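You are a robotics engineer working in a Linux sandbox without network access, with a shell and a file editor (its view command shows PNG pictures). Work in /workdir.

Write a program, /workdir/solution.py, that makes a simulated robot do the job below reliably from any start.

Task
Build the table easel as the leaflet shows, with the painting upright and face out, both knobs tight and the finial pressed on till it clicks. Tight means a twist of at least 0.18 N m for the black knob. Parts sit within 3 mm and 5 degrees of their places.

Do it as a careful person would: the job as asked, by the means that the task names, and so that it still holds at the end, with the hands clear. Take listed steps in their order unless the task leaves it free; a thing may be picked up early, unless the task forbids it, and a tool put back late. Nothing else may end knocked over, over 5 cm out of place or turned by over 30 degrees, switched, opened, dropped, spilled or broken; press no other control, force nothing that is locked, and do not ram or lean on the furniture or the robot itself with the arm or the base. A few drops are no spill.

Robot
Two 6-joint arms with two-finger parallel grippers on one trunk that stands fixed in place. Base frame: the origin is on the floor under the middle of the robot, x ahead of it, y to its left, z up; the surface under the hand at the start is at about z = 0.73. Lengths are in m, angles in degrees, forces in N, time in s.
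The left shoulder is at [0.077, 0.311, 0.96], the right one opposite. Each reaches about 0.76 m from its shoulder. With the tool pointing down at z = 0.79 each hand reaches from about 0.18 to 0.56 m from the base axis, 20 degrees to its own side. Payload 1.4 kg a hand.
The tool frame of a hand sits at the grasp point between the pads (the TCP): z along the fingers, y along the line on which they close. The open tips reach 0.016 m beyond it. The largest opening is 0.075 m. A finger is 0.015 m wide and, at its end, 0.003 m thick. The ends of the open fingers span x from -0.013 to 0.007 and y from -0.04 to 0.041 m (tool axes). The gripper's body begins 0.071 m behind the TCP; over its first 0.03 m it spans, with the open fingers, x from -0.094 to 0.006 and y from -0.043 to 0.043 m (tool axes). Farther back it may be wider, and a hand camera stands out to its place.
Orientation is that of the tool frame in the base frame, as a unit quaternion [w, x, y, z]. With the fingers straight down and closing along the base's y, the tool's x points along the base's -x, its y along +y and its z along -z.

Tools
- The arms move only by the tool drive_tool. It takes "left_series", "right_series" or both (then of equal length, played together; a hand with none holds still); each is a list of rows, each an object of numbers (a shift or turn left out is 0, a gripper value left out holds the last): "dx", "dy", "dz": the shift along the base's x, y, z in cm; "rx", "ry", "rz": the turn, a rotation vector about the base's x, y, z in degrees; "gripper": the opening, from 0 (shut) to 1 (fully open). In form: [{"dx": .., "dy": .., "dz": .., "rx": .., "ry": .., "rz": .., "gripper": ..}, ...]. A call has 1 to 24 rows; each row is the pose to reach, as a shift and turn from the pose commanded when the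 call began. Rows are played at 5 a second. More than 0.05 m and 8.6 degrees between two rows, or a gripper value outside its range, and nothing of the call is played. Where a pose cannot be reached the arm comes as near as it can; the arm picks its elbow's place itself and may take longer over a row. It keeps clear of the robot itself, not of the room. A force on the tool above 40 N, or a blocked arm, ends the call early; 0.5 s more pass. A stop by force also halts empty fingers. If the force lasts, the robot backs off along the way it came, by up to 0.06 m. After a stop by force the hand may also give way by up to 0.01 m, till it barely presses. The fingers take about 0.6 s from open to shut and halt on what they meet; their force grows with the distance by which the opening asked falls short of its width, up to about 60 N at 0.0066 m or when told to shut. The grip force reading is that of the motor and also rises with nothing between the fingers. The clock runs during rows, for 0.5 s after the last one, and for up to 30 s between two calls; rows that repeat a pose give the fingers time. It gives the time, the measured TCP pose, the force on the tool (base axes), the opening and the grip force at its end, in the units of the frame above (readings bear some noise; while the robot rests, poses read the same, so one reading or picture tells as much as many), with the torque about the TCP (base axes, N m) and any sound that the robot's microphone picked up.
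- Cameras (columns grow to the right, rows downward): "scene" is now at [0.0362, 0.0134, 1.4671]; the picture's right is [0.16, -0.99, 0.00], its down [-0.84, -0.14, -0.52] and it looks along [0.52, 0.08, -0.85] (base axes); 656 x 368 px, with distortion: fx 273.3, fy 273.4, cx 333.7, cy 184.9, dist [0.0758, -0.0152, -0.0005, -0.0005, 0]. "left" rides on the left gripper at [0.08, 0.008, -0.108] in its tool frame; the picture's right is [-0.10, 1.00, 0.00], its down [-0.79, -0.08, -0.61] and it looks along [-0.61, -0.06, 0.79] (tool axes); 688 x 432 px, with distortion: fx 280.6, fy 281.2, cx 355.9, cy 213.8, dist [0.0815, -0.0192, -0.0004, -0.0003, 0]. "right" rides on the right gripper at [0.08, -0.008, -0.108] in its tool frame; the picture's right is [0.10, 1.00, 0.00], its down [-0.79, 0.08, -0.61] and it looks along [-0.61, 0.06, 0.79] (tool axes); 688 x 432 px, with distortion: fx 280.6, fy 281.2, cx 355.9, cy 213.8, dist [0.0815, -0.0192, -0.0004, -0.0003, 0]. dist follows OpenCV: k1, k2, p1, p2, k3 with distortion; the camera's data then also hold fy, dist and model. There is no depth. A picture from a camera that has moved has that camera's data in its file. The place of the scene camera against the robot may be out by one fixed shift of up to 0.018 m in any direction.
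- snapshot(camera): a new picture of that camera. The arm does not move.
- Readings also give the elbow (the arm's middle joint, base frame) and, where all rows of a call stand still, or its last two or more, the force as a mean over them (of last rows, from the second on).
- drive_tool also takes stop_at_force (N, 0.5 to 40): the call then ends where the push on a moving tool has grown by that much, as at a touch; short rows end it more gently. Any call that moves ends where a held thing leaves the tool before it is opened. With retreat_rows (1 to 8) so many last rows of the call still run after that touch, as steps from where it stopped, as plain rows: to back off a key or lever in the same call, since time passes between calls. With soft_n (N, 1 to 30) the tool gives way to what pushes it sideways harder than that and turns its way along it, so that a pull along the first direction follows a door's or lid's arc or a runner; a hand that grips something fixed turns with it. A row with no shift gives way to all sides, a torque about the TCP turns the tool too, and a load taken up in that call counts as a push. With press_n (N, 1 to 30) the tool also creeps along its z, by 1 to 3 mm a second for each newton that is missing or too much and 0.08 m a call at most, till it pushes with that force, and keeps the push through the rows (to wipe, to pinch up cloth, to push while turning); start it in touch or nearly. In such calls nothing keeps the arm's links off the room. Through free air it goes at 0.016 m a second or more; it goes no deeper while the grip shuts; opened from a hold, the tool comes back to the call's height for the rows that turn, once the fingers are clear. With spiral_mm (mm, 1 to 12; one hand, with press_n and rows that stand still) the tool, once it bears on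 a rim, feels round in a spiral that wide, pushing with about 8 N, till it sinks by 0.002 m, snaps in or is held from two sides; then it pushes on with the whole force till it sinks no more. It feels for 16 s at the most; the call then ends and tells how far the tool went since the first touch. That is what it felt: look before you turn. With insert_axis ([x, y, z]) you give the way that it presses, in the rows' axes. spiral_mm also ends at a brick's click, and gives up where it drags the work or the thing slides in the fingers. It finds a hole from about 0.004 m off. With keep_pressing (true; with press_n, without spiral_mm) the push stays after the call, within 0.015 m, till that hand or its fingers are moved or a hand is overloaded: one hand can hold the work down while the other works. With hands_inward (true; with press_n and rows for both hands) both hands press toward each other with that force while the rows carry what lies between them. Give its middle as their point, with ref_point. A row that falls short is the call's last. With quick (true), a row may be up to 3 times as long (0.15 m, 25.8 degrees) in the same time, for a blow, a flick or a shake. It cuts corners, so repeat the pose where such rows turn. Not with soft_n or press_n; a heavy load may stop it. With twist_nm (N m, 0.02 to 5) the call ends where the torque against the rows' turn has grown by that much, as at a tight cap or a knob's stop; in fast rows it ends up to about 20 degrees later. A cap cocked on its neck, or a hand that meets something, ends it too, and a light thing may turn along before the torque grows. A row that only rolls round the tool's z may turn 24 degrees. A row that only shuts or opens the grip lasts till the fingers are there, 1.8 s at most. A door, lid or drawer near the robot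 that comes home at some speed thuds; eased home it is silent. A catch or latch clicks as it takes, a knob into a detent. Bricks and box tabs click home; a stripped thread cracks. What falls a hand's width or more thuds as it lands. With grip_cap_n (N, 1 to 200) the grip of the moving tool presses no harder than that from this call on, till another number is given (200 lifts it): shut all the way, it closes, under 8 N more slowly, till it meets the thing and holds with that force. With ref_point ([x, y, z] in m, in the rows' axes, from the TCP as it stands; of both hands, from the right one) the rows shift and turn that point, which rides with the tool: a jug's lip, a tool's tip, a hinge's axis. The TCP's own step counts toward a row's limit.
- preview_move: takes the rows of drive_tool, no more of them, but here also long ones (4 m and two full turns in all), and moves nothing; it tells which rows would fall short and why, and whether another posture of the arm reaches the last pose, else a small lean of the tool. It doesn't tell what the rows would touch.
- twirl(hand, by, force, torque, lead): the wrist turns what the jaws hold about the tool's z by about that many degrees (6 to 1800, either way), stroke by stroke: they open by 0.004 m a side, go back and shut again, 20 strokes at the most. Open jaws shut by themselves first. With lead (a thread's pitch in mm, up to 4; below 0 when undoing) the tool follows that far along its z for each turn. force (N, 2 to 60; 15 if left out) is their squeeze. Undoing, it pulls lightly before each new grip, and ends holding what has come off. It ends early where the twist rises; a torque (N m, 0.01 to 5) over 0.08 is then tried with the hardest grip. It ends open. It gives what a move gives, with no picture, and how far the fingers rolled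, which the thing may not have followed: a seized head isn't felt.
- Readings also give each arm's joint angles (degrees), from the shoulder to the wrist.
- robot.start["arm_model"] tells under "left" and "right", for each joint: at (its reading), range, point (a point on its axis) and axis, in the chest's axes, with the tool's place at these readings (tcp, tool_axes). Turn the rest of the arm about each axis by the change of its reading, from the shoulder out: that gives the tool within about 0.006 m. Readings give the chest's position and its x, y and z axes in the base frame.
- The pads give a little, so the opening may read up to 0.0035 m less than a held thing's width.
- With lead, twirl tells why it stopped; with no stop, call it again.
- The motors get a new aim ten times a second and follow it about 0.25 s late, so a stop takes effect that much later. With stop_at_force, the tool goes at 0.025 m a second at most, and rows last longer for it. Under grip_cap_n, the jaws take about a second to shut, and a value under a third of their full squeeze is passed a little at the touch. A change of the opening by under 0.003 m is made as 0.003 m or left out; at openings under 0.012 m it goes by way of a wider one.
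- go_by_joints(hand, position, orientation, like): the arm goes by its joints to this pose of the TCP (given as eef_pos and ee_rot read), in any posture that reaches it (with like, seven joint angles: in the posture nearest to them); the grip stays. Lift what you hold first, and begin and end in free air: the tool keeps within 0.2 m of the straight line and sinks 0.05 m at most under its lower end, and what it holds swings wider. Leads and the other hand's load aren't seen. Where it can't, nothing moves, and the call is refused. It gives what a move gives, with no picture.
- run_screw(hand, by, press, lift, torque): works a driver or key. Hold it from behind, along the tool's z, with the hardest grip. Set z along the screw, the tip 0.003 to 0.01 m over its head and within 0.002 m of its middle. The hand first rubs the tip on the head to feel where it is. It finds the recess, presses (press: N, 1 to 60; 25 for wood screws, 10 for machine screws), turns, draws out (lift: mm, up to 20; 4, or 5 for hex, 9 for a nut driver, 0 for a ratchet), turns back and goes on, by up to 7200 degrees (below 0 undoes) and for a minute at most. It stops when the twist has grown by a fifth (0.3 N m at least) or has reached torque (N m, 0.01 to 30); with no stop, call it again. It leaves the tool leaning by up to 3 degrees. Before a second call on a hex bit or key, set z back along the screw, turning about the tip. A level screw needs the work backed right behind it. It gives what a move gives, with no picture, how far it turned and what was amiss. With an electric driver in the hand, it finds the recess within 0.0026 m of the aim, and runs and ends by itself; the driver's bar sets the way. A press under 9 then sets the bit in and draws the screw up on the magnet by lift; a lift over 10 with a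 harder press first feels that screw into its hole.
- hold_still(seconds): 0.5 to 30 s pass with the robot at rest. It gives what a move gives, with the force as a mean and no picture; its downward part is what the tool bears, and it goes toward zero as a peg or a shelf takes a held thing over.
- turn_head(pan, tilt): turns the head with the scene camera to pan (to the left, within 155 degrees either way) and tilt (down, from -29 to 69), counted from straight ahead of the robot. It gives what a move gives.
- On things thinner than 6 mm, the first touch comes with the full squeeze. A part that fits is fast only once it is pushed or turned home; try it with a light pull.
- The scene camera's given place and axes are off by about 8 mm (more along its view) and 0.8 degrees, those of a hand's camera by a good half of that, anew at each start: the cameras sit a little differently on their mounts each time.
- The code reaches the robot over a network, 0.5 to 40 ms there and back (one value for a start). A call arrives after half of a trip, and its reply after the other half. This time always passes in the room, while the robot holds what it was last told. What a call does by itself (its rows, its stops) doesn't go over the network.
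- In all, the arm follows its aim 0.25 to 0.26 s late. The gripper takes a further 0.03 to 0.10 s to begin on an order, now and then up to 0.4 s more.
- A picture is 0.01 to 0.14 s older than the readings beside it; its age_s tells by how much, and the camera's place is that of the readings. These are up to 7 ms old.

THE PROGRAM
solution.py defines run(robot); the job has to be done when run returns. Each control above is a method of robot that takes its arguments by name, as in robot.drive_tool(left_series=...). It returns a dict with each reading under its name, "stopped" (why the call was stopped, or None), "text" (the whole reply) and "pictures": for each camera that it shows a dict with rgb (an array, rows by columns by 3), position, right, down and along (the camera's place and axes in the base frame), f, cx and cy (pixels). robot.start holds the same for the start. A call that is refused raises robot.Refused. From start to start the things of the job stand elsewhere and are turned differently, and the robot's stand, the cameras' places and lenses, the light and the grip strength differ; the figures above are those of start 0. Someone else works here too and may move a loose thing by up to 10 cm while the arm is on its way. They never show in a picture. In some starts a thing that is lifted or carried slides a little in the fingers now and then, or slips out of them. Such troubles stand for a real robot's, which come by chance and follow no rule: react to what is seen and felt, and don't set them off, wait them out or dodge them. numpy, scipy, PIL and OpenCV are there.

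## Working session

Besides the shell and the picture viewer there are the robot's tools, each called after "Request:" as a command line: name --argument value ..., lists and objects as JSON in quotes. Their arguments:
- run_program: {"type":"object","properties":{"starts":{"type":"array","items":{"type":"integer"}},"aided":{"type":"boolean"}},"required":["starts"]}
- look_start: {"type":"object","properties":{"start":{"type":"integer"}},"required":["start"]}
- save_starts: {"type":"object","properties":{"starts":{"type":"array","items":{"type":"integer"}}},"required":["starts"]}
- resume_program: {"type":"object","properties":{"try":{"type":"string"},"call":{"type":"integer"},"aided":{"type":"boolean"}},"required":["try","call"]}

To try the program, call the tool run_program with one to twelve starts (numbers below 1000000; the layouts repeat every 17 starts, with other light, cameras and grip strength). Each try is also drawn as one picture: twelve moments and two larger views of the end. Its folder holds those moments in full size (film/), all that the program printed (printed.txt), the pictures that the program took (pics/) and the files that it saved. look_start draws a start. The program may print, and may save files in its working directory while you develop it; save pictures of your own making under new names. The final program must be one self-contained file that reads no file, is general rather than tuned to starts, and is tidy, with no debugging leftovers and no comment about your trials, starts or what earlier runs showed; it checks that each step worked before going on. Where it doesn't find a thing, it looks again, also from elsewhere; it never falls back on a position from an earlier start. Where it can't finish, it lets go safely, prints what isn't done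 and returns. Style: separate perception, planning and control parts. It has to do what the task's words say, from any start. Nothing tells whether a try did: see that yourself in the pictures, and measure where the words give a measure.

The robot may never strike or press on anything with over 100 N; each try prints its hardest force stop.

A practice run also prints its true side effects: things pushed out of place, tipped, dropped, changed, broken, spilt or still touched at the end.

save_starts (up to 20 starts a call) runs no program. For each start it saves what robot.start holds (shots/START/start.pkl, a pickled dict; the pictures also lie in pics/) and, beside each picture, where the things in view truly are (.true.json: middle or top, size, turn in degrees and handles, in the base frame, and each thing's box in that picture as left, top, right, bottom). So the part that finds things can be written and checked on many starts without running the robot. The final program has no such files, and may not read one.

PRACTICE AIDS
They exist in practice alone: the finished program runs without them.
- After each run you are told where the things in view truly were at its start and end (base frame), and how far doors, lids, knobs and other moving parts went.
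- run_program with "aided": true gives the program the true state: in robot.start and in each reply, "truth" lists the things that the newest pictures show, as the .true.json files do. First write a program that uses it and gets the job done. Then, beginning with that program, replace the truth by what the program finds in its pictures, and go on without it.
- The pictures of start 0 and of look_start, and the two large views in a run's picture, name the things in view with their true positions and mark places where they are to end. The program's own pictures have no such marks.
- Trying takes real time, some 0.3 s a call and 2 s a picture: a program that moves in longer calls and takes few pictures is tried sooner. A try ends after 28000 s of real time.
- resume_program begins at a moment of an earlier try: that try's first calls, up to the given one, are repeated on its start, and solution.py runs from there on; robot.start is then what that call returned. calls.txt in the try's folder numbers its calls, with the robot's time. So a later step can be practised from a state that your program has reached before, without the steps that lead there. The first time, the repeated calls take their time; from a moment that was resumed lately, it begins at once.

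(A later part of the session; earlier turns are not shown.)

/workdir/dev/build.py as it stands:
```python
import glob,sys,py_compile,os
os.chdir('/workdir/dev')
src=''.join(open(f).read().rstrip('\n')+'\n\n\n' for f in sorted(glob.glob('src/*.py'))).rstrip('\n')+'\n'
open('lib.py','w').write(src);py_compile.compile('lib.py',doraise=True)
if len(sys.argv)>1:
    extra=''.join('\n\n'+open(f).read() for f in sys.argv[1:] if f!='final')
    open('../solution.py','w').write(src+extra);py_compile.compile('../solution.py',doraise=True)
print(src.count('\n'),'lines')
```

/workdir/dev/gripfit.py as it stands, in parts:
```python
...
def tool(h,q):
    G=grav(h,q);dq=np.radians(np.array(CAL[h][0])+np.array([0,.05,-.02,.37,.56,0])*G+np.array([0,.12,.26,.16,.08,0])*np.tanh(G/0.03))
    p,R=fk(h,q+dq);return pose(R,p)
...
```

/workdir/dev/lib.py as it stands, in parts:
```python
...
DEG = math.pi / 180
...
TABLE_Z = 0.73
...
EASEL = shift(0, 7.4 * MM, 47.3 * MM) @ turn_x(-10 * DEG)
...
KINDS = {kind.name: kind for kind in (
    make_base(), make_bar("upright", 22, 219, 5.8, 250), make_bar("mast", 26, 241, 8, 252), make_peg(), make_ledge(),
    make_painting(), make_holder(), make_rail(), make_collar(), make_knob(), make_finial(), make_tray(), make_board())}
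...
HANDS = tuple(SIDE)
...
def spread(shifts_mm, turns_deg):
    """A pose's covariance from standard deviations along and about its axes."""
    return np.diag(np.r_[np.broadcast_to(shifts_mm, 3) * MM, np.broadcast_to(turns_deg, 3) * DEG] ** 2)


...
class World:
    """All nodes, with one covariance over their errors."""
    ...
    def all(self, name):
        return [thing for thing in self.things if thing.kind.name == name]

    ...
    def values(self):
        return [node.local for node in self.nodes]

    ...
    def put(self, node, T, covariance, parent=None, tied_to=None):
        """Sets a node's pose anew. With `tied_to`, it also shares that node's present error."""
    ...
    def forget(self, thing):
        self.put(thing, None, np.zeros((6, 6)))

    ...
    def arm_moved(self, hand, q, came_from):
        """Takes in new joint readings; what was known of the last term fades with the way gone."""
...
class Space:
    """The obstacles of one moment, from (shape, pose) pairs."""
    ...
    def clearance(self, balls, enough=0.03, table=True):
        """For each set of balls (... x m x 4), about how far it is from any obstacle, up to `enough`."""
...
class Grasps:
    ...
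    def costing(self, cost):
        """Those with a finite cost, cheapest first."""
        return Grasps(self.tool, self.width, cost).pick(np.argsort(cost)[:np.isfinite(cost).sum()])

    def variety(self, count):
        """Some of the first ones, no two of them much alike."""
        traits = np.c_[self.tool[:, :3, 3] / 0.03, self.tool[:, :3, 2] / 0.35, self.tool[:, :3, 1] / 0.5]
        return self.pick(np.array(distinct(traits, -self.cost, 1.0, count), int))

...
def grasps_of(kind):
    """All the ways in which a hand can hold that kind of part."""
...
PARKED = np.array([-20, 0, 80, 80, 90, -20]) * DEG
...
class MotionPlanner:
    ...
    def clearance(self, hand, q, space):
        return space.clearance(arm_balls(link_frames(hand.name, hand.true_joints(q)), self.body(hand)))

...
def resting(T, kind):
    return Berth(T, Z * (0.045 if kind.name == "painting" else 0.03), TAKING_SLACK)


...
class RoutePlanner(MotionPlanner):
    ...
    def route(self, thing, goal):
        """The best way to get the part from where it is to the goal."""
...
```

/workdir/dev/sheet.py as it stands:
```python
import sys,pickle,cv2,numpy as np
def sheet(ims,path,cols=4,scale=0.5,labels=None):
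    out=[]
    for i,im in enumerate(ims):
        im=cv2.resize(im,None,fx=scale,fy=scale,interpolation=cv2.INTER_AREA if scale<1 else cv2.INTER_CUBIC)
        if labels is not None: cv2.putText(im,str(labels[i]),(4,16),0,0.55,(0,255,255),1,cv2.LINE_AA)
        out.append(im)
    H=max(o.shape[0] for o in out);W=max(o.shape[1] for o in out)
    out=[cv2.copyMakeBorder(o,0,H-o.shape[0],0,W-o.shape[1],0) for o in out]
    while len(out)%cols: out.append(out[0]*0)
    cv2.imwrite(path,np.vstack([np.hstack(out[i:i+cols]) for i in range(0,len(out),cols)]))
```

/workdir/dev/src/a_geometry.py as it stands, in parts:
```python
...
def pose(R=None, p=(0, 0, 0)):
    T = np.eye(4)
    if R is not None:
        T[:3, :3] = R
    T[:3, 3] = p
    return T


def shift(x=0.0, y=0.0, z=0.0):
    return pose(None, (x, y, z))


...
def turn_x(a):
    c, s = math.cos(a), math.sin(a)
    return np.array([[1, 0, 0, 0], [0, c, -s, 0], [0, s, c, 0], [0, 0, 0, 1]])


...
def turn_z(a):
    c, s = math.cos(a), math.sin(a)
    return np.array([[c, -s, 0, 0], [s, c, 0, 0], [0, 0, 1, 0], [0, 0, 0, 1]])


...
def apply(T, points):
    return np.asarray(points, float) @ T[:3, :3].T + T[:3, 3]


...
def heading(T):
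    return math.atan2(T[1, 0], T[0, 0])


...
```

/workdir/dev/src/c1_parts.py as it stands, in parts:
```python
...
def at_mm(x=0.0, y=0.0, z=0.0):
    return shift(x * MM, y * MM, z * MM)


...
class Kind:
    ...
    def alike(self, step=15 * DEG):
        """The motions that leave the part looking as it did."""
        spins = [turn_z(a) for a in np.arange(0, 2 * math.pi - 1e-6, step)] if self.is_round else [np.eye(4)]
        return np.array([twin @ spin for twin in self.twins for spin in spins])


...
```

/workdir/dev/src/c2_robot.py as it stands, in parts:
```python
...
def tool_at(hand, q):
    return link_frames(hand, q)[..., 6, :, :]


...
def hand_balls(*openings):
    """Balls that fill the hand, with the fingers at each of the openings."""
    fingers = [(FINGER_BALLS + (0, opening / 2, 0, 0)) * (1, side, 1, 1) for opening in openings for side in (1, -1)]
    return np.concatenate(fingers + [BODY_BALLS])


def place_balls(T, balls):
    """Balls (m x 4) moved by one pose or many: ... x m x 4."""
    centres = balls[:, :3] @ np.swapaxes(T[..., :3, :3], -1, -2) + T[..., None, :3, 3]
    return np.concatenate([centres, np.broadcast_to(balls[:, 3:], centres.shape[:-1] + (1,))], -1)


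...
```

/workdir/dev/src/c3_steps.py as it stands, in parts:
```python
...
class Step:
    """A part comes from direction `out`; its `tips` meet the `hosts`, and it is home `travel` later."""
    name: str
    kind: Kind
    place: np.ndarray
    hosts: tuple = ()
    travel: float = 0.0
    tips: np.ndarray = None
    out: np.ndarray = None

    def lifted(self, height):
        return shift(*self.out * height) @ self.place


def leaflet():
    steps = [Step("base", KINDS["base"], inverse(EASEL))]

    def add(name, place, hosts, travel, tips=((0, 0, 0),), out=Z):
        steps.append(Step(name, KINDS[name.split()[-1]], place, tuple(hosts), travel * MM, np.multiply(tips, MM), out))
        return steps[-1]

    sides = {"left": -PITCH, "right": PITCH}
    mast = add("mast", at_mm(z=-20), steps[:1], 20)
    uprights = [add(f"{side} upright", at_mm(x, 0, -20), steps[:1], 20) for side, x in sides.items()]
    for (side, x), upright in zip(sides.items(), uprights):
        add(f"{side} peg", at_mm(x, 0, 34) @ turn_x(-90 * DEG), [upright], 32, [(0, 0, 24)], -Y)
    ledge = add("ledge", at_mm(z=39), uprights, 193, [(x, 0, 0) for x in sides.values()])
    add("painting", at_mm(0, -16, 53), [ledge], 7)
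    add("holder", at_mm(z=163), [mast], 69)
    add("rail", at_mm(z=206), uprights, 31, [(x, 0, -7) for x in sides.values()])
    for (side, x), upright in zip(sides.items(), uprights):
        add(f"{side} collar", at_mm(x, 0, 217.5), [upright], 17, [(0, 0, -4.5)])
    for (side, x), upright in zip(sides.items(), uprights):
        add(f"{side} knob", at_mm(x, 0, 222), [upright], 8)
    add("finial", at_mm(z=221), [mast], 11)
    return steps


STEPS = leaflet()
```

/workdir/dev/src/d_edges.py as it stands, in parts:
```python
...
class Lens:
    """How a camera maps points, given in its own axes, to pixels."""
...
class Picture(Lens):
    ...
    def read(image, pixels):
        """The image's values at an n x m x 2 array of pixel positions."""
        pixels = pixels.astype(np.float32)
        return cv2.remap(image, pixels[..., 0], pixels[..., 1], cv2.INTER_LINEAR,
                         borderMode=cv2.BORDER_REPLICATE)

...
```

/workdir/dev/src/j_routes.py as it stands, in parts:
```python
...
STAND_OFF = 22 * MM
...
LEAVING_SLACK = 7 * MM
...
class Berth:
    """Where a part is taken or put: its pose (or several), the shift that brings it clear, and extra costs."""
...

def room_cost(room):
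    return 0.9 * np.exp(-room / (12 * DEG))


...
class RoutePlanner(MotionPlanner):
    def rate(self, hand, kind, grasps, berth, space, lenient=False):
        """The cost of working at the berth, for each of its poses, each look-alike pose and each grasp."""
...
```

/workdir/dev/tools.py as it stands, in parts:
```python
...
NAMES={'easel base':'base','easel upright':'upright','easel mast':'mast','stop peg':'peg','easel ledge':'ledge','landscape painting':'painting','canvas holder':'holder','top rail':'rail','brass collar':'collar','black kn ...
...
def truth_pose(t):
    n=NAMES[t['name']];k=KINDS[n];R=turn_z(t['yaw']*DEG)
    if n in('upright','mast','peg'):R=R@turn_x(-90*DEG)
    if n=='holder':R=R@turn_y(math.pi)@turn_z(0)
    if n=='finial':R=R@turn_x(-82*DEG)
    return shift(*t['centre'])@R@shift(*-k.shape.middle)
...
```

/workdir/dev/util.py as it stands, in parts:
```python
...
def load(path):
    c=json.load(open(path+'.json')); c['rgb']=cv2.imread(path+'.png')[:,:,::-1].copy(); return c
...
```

```bash
cd /workdir/dev
python - <<'E'
s=open('src/c3_steps.py').read()
s=s.replace('''    """A part comes from direction `out`; its `tips` meet the `hosts`, and it is home `travel` later."""''','''    """A part comes from direction `out`; its `tips` meet the `hosts`, and `travel` later it is let go at `release`."""''')
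s=s.replace('''    out: np.ndarray = None

    def lifted(self, height):
        return shift(*self.out * height) @ self.place
''','''    out: np.ndarray = None
    release: np.ndarray = None

    def lifted(self, height):
        return shift(*self.out * height) @ (self.place if self.release is None else self.release)
''')
s=s.replace('''    add("painting", at_mm(0, -16, 53), [ledge], 7)
''','''    painting = add("painting", at_mm(0, -16, 53), [ledge], 7, [(-85, -8, 0), (85, -8, 0)])
    painting.release = at_mm(0, -25, 53) @ turn_x(10 * DEG) @ at_mm(0, 8, 0)
''')
open('src/c3_steps.py','w').write(s)
s=open('src/j_routes.py').read()
s=s.replace('''def room_cost(room):''','''def stroke_lengths(cost):
    """For each spin of a round part, how many further ones, clockwise, are workable too."""
    workable, length = np.isfinite(cost), np.zeros(cost.shape, int)
    for k in range(1, 14):
        workable = workable & np.isfinite(np.roll(cost, k, axis=-2))
        length += workable
    return length


def goal_of(step, easel):
    """The berth at which a step's part is let go."""
    out = easel[:3, :3] @ step.out

    def weigh(tools, cost):
        slant = 1 + tools[..., :3, 2] @ out
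        if step.kind.name == "knob":
            length = stroke_lengths(cost)
            return np.where(length >= 4, cost + 10 / np.maximum(length, 1) + 2 * slant, np.inf)
        return cost + 3 * slant if step.kind.name == "finial" else cost

    return Berth(easel @ step.lifted(0), out * (step.travel + STAND_OFF), LEAVING_SLACK, weigh)


def room_cost(room):''')
open('src/j_routes.py','w').write(s)
E
cat >> tools.py <<'E'
import glob
NAMES['ribbed parts board']='tray'
def truth_things(s):
    d={}
    for f in sorted(glob.glob(f'/workdir/shots/{s}/pics/*.true.json')):
        for t in json.load(open(f))['things']: d[(t['name'],tuple(t['centre']))]=t
    return list(d.values())
def poses_from_truth(things):
    out=[(NAMES[t['name']],truth_pose(t)) for t in things if t['name'] in NAMES and NAMES[t['name']] not in('tray','board')]
    m=next(T for n,T in out if n=='mast');p=next(T for n,T in out if n=='painting')
    c=apply(m,(0.0185*-1,0,0.1195));out.append(('tray',shift(c[0],c[1],TABLE_Z)@turn_z(heading(m))))
    c=apply(p,(0,-0.1,0));out.append(('board',shift(c[0],c[1],TABLE_Z)@turn_z(heading(p)+math.pi/2)))
    return out
def truth_world(s):
    w=World();st=pickle.load(open(f'/workdir/shots/{s}/start.pkl','rb'))
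    for h in HANDS:
        w.arm_moved(w.hands[h],PARKED.copy(),np.zeros(6));w.hands[h].lens=Lens(st['pictures'][h])
    for n,T in poses_from_truth(truth_things(s)):
        t=next(t for t in w.all(n) if not t.known);w.put(t,T,spread(1,.5))
    return w
E
python build.py; cat > site1.py <<'E'
from tools import *
import sys
w=truth_world(0)
for t in w.things: print(t.kind.name,t.pose[:3,3].round(3),end='; ');w.forget(t)
P=RoutePlanner(w);print(tool_at('left',PARKED).round(2))
B=shift(z=TABLE_Z);placed=[(KINDS['base'].shape,B)];SUB=[]
for st in STEPS[1:]:
    g=grasps_of(st.kind);b=goal_of(st,B@EASEL);sp=Space(placed);al=st.kind.alike(90*DEG)
    T=b.pose@al[:,None]@g.tool;ok=np.ones(T.shape[:2],bool)
    for wd in np.unique(g.width):
        m=g.width==wd
        for f in np.linspace(0,1,7):
            ok[:,m]&=sp.clearance(place_balls(shift(*b.clear*f)@T[:,m],hand_balls(wd+(0.007 if f==0 else 0))[::2]))>0.001
    gg=g.costing(np.where(ok.any(0),g.cost,np.inf));SUB.append(gg.variety(30 if st.kind.is_round else 150));print(st.name,len(g),len(gg),len(SUB[-1]))
    placed.append((st.kind.shape,B@EASEL@st.place))
R={};t0=time.time()
for x in [float(a) for a in sys.argv[1:]]:
  for y in np.arange(-.2,.01,.05):
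    for yaw in range(0,360,15):
        B=shift(x,y,TABLE_Z)@turn_z(yaw*DEG);placed=w.room+[(KINDS['base'].shape,B)];r=[]
        for st,g in zip(STEPS[1:],SUB):
            b=goal_of(st,B@EASEL);sp=Space(placed)
            r.append([(P.rate(h,st.kind,g,b,sp)+g.cost).min() for h in w.hands.values()]);placed.append((st.kind.shape,B@EASEL@st.place))
            if not np.isfinite(min(r[-1])):break
        R[(x,round(y,2),yaw)]=np.array(r)
print(time.time()-t0);pickle.dump(R,open('/tmp/site%s.pkl'%sys.argv[1],'wb'))
E
export OMP_NUM_THREADS=1; (timeout 560 python site1.py 0.28 0.36 > /tmp/s1.txt &  timeout 560 python site1.py 0.32 0.40 >/tmp/s2.txt; wait); cat /tmp/s1.txt
```

```text
1735 lines
base [0.54 0.11 0.73]; upright [0.41 0.25 0.75]; upright [0.41 0.3  0.75]; mast [0.41 0.36 0.75]; peg [ 0.43 -0.11  0.75]; peg [ 0.43 -0.16  0.75]; ledge [0.54 0.53 0.74]; painting [ 0.53 -0.31  0.74]; holder [ 0.62 -0.14  0.75]; rail [0.53 0.42 0.75]; collar [ 0.54 -0.24  0.74]; collar [ 0.56 -0.19  0.74]; knob [ 0.59 -0.27  0.74]; knob [ 0.44 -0.25  0.74]; finial [ 0.42 -0.4   0.74]; tray [0.53 0.37 0.73]; board [ 0.53 -0.21  0.73]; [[-0.95 -0.02  0.32  0.33]
 [ 0.02  0.99  0.12  0.41]
 [-0.32  0.12 -0.94  1.09]
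 [ 0.    0.    0.    1.  ]]
mast 4244 2882 107
left upright 4390 3300 122
right upright 4390 3294 119
left peg 960 206 9
right peg 960 206 9
ledge 4034 776 58
painting 4422 1861 74
holder 2880 666 41
rail 1760 1492 71
left collar 720 14 6
right collar 720 14 6
left knob 720 135 8
right knob 720 135 8
finial 436 218 10
20.176806688308716
```

```bash
cd /workdir/dev; cat > site2.py <<'E'
from tools import *
R={}
for f in glob.glob('/tmp/site0*.pkl'):R.update(pickle.load(open(f,'rb')))
import collections
print(collections.Counter(STEPS[len(r)].name if not np.isfinite(r[-1].min()) else 'ok' for r in R.values()))
def sc(r): return (-len(r)-np.isfinite(r[-1].min()),np.minimum(r.min(1),20).sum())
print(' '*20,' '.join('%-7s'%(s.name.split()[-1][:6]) for s in STEPS[1:]))
for k in sorted(R,key=lambda k:sc(R[k]))[:32]:
    print('%.2f %5.2f %3d %4.1f'%(*k,sc(R[k])[1]),' '.join('/'.join('%3.1f'%min(v,9.9) if np.isfinite(v) else ' - ' for v in row) for row in R[k]))
E
python site2.py
```

```text
Counter({'ok': 106, 'left knob': 98, 'ledge': 93, 'left peg': 90, 'right peg': 74, 'right knob': 16, 'left collar': 3})
                     mast    uprigh  uprigh  peg     peg     ledge   painti  holder  rail    collar  collar  knob    knob    finial 
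0.40 -0.05 195 16.3 0.0/0.2 0.0/0.4 0.1/0.4 1.0/ -  1.0/1.1 0.6/ -  0.9/0.7 1.8/0.4 1.4/0.1 2.1/2.2 2.1/2.3 4.1/ -  3.5/ -  1.3/0.5
0.36 -0.10 210 16.3 0.0/0.3 0.0/0.9 0.1/0.3 1.0/1.6 1.0/1.5 0.5/ -   - /0.7 1.8/0.4 1.3/0.1 2.1/2.2 2.1/2.3 3.8/ -  4.0/ -  1.5/0.5
0.36 -0.15 210 16.4 0.0/0.1 0.0/0.3 0.0/0.1 1.0/1.5 1.0/1.5 0.5/ -   - /0.8 2.1/0.5 1.3/0.1 2.1/2.1 2.1/2.3 3.9/ -  4.0/ -  2.3/0.5
0.36 -0.10 195 16.4 0.0/0.2 0.0/0.5 0.1/0.3 1.0/ -  1.0/1.2 0.7/ -  1.2/0.7 1.8/0.4 1.4/0.1 2.1/2.3 2.1/2.4 4.1/ -  3.7/ -  1.4/0.5
0.40 -0.10 210 16.4 0.0/0.3 0.0/1.0 0.0/0.2 1.0/1.6 1.0/1.2 0.6/ -   - /0.7 2.1/0.5 1.3/0.1 2.1/2.2 2.1/2.2 4.2/ -  3.7/ -  2.2/0.5
0.36 -0.05 210 16.5 0.0/0.6 0.1/1.1 0.1/0.6 1.0/1.8 1.0/1.4 0.7/ -   - /0.7 1.7/0.4 1.4/0.1 2.1/2.2 2.1/2.3 3.8/ -  3.9/ -  1.3/0.5
0.36 -0.05 195 16.6 0.0/0.2 0.0/0.4 0.1/0.4 1.0/ -  1.1/1.1 0.7/ -  0.9/0.7 1.7/0.4 1.5/0.1 2.1/2.2 2.1/2.3 4.1/ -  3.7/ -  1.2/0.5
0.40 -0.05 210 16.6 0.0/0.6 0.0/2.3 0.1/0.6 1.0/1.9 1.0/1.1 0.7/ -   - /0.7 1.7/0.5 1.4/0.1 2.1/2.2 2.1/2.3 4.2/ -  3.7/ -  1.3/0.5
0.40 -0.10 195 16.6 0.0/0.2 0.0/0.8 0.0/0.3 1.0/ -  1.0/1.1 0.6/ -  2.2/0.7 2.1/0.4 1.3/0.1 2.1/2.3 2.1/2.3 4.6/ -  3.6/ -  2.2/0.5
0.36 -0.15 195 16.7 0.0/0.3 0.0/0.8 0.0/0.4 1.0/1.7 1.0/1.4 0.6/ -   - /0.8 2.1/0.4 1.3/0.1 2.1/2.3 2.1/2.4 4.1/ -  4.0/ -  2.2/0.5
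0.40 -0.15 210 16.7 0.0/0.1 0.0/0.3 0.0/0.1 1.0/1.5 1.0/1.4 0.5/ -   - /0.7 2.1/0.5 1.3/0.1 2.1/2.1 2.1/2.3 4.2/ -  4.0/ -  2.3/0.5
0.36 -0.15 105 16.7 0.1/0.1  - /0.2 0.2/0.9  - /1.1 1.0/1.4 0.7/ -  0.7/1.4 1.1/0.6 0.1/0.3 2.1/2.2 2.1/2.2  - /3.3 4.2/ -  1.2/0.4
0.36 -0.00 195 16.8 0.1/0.2 0.1/0.4 0.2/0.4 1.0/ -  1.1/1.0 0.7/ -  0.8/0.7 1.1/0.4 0.9/0.1 2.1/2.2 2.1/2.4 4.2/ -  3.7/ -  1.2/0.5
0.36 -0.20 105 16.8 0.0/0.1  - /0.4 0.1/0.7  - /1.1 1.0/1.2 0.6/ -  1.0/1.2 1.2/0.7 0.1/0.4  - /2.2 2.1/2.2  - /3.5 4.0/3.5 1.2/0.4
0.36 -0.00 210 16.8 0.1/0.3 0.1/1.0 0.2/0.3 1.0/ -  1.1/1.4 0.9/ -  1.0/0.7 1.0/0.4 1.5/0.1 2.1/2.3 2.1/2.3 3.8/ -  3.8/ -  1.2/0.5
0.40 -0.05 225 16.9 0.0/0.1 0.1/0.5 0.1/0.1 1.0/1.5 1.0/1.2 0.8/ -   - /0.7 1.7/0.6 1.3/0.1 2.1/2.1 2.1/2.2 3.9/ -  4.0/ -  1.3/0.6
0.40 -0.10 225 16.9 0.0/0.1 0.0/0.1 0.0/0.1 1.0/1.4 1.0/1.2 0.8/ -   - /0.7 2.1/0.6 1.3/0.1 2.1/2.1 2.1/2.2 3.9/ -  4.0/ -  2.2/0.6
0.36 -0.10 105 16.9 0.1/0.1 2.5/0.1 0.4/1.4  - /1.1 1.0/ -  0.8/ -  0.7/1.5 0.7/0.5 0.1/0.2 2.1/2.2 2.2/2.3  - /3.5 4.0/ -  0.5/0.4
0.40 -0.00 225 16.9 0.1/0.3 0.1/2.4 0.1/0.2 1.0/1.6 1.0/1.1 0.8/ -   - /0.7 1.7/0.7 1.4/0.1 2.1/2.1 2.1/2.2 3.9/ -  3.9/3.8 1.2/0.6
0.40 -0.00 210 17.0 0.0/0.3 0.0/2.3 0.1/0.7 1.0/ -  1.0/1.1 1.0/ -  1.0/0.7 1.7/0.5 1.5/0.1 2.1/2.2 2.1/2.2 4.1/ -  3.7/ -  1.2/0.5
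0.40 -0.15 195 17.1 0.0/0.5 0.0/1.0 0.0/0.5 1.0/1.7 1.0/1.3 0.5/ -   - /0.7 2.1/0.4 1.3/0.1 2.1/2.2 2.1/2.4 4.6/ -  4.0/ -  2.3/0.5
0.36 -0.20  90 17.1 0.0/0.1  - /0.1 0.1/1.0  - /1.0 1.0/1.4 1.0/ -  1.6/1.4 1.2/0.5 0.1/0.2 2.1/2.3 2.1/2.3  - /3.5 3.7/ -  1.2/0.4
0.36 -0.15 180 17.1 0.0/0.2 0.0/0.4 0.0/0.3 1.0/ -  1.0/1.2 0.6/ -   - /0.7 2.1/0.4 1.3/0.1 2.1/2.4 2.1/2.5 4.6/ -  4.0/ -  2.2/0.5
0.40 -0.05 180 17.2 0.0/0.3 0.1/0.5 0.1/0.7 1.0/ -  1.0/1.0 0.9/ -  0.7/0.7 1.7/0.4 0.6/0.1 2.1/2.2 2.1/2.3 4.6/ -  3.6/ -  1.3/0.5
0.32 -0.10 195 17.2 0.0/0.2 0.0/0.3 0.1/0.3 1.0/ -  1.2/ -  0.9/ -  1.2/0.8 1.7/0.4 1.4/0.1 2.1/2.3 2.1/2.5 4.1/ -  4.0/ -  1.3/0.5
0.40 -0.00 195 17.2 0.0/0.2 0.1/0.4 0.1/0.4 1.0/ -  1.1/1.0 0.7/ -  0.8/0.7 1.7/0.4 0.8/0.1 2.1/2.1 2.1/2.2 4.7/ -  3.7/ -  1.2/0.5
0.40 -0.15 225 17.3 0.0/0.1 0.0/0.1 0.0/0.1 1.0/1.2 1.0/1.1 0.7/ -   - /0.7 2.1/0.7 1.3/0.1 2.1/2.1 2.1/2.2 4.0/ -  4.5/ -  2.3/0.6
0.36 -0.10 180 17.3 0.0/0.2 0.1/0.4 0.1/0.4 1.0/ -  1.0/1.1 0.7/ -  0.8/0.7 2.0/0.4 1.3/0.1 2.1/2.4 2.1/2.4 4.6/ -  4.0/ -  1.3/0.5
0.36 -0.20 210 17.4 0.0/0.1 0.0/0.1 0.0/0.1 1.0/1.5 1.0/1.6 0.5/ -   - /0.8 2.1/0.5 1.3/0.1 2.1/2.2 2.1/2.3 4.2/ -  4.5/ -  2.3/0.5
0.32 -0.15 195 17.4 0.0/0.2 0.0/0.7 0.0/0.3 1.0/1.7 1.0/ -  0.7/ -   - /0.8 2.1/0.4 1.3/0.1 2.1/2.3 2.1/2.6 4.1/ -  4.5/ -  2.2/0.5
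0.28 -0.15 180 17.4 0.0/0.2 0.0/0.3 0.2/0.5 1.0/1.9 1.0/ -  0.6/ -   - /0.8 1.9/0.4 1.4/0.1 2.1/ -  2.1/ -  4.1/ -  4.5/ -  1.4/0.5
0.40 -0.20 225 17.5 0.0/0.1 0.0/0.2 0.0/0.2 1.0/1.1 1.0/1.1 0.5/ -   - /0.7 2.1/0.8 1.3/0.1 2.1/2.1 2.2/2.2 4.0/ -   - /4.4 2.4/0.6
```

```bash
cd /workdir/dev; cat > rt1.py <<'E'
from tools import *
import sys
s=int(sys.argv[1]);x,y,yaw=map(float,sys.argv[2:5])
w=truth_world(s);P=RoutePlanner(w);B=shift(x,y,TABLE_Z)@turn_z(yaw*DEG)
def desc(g): T=g.tool[0];return 'at%s z%s y%s'%((T[:3,3]*1e3).round(),T[:3,2].round(1),T[:3,1].round(1))
for st in STEPS:
    goal=goal_of(st,B@EASEL) if st.hosts else resting(B,st.kind);t0=time.time()
    t=next((t for t in w.all(st.kind.name) if t.known and not t.place),None)
    if t is None: continue
    try:
        r=P.route(t,goal);print('%-13s %.1fs cost %.1f %-5s %-10s'%(st.name,time.time()-t0,r.cost,r.hand.name,r.then),desc(r.grasp),'' if r.next_grasp is None else desc(r.next_grasp),r.pose[:3,3] if r.then!='goal' else '')
    except Setback as e: print(st.name,e)
    w.put(t,B@EASEL@st.place,spread(1,1));t.place=st
E
OMP_NUM_THREADS=1 python rt1.py 0 0.36 0.04 200
```

```text
base          0.1s cost 0.3 left  goal       at[ 7.  6. 38.] z[-0.6 -0.1 -0.8] y[-0.  -1.   0.2]  
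mast          0.3s cost 1.0 left  goal       at[ -0.  -7. 102.] z[ 0.  1. -0.] y[-1.  0.  0.]  
left upright  0.3s cost 0.7 left  goal       at[ -0.  -7. 102.] z[ 0.  1. -0.] y[-1.  0.  0.]  
right upright 0.4s cost 4.0 left  other hand at[-0. -5. 99.] z[0.  0.9 0.5] y[-1.  0. -0.] at[ -0.  -5. 163.] z[ 0.   0.7 -0.7] y[-1.  0.  0.] [ 0.22 -0.02  0.81]
left peg      0.2s cost 1.9 left  goal       at[  1.  -5. -27.] z[-0.2  0.6  0.8] y[-1.  -0.3 -0. ]  
right peg     0.2s cost 1.6 right goal       at[ 0. -7. 19.] z[-0.   1.  -0.1] y[-1. -0. -0.]  
ledge         0.3s cost 16.7 left  table      at[-62.  -8.  21.] z[ 0.1  0.  -1. ] y[-0.  1. -0.]  [ 0.26 -0.19  0.73]
painting      0.3s cost 0.7 right goal       at[  6.  -0. 104.] z[-0.5  0.  -0.9] y[-0. -1.  0.]  
holder        0.3s cost 4.8 right table      at[ 0. -1. -4.] z[ 0.  -0.7  0.7] y[-1. -0. -0.]  [ 0.23 -0.44  0.76]
rail          0.3s cost 4.2 left  other hand at[-4. -0.  7.] z[ 0.1  0.  -1. ] y[-0.  1. -0.] at[-45.   0.   2.] z[ 0.7 -0.   0.7] y[-0. -1.  0.] [0.52 0.14 1.06]
left collar no hand can reach the collar
right collar no hand can reach the collar
left knob     0.1s cost 3.7 right goal       at[ 2. -8. 18.] z[-0.2  0.6 -0.8] y[-1.  -0.3 -0. ]  
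right knob    0.1s cost 3.1 right goal       at[ 1. -5. 20.] z[-0.1  0.4 -0.9] y[-1.  -0.3 -0. ]  
finial        0.1s cost 2.6 right goal       at[-0. -7. 33.] z[ 0.   0.7 -0.7] y[1. 0. 0.]  
```

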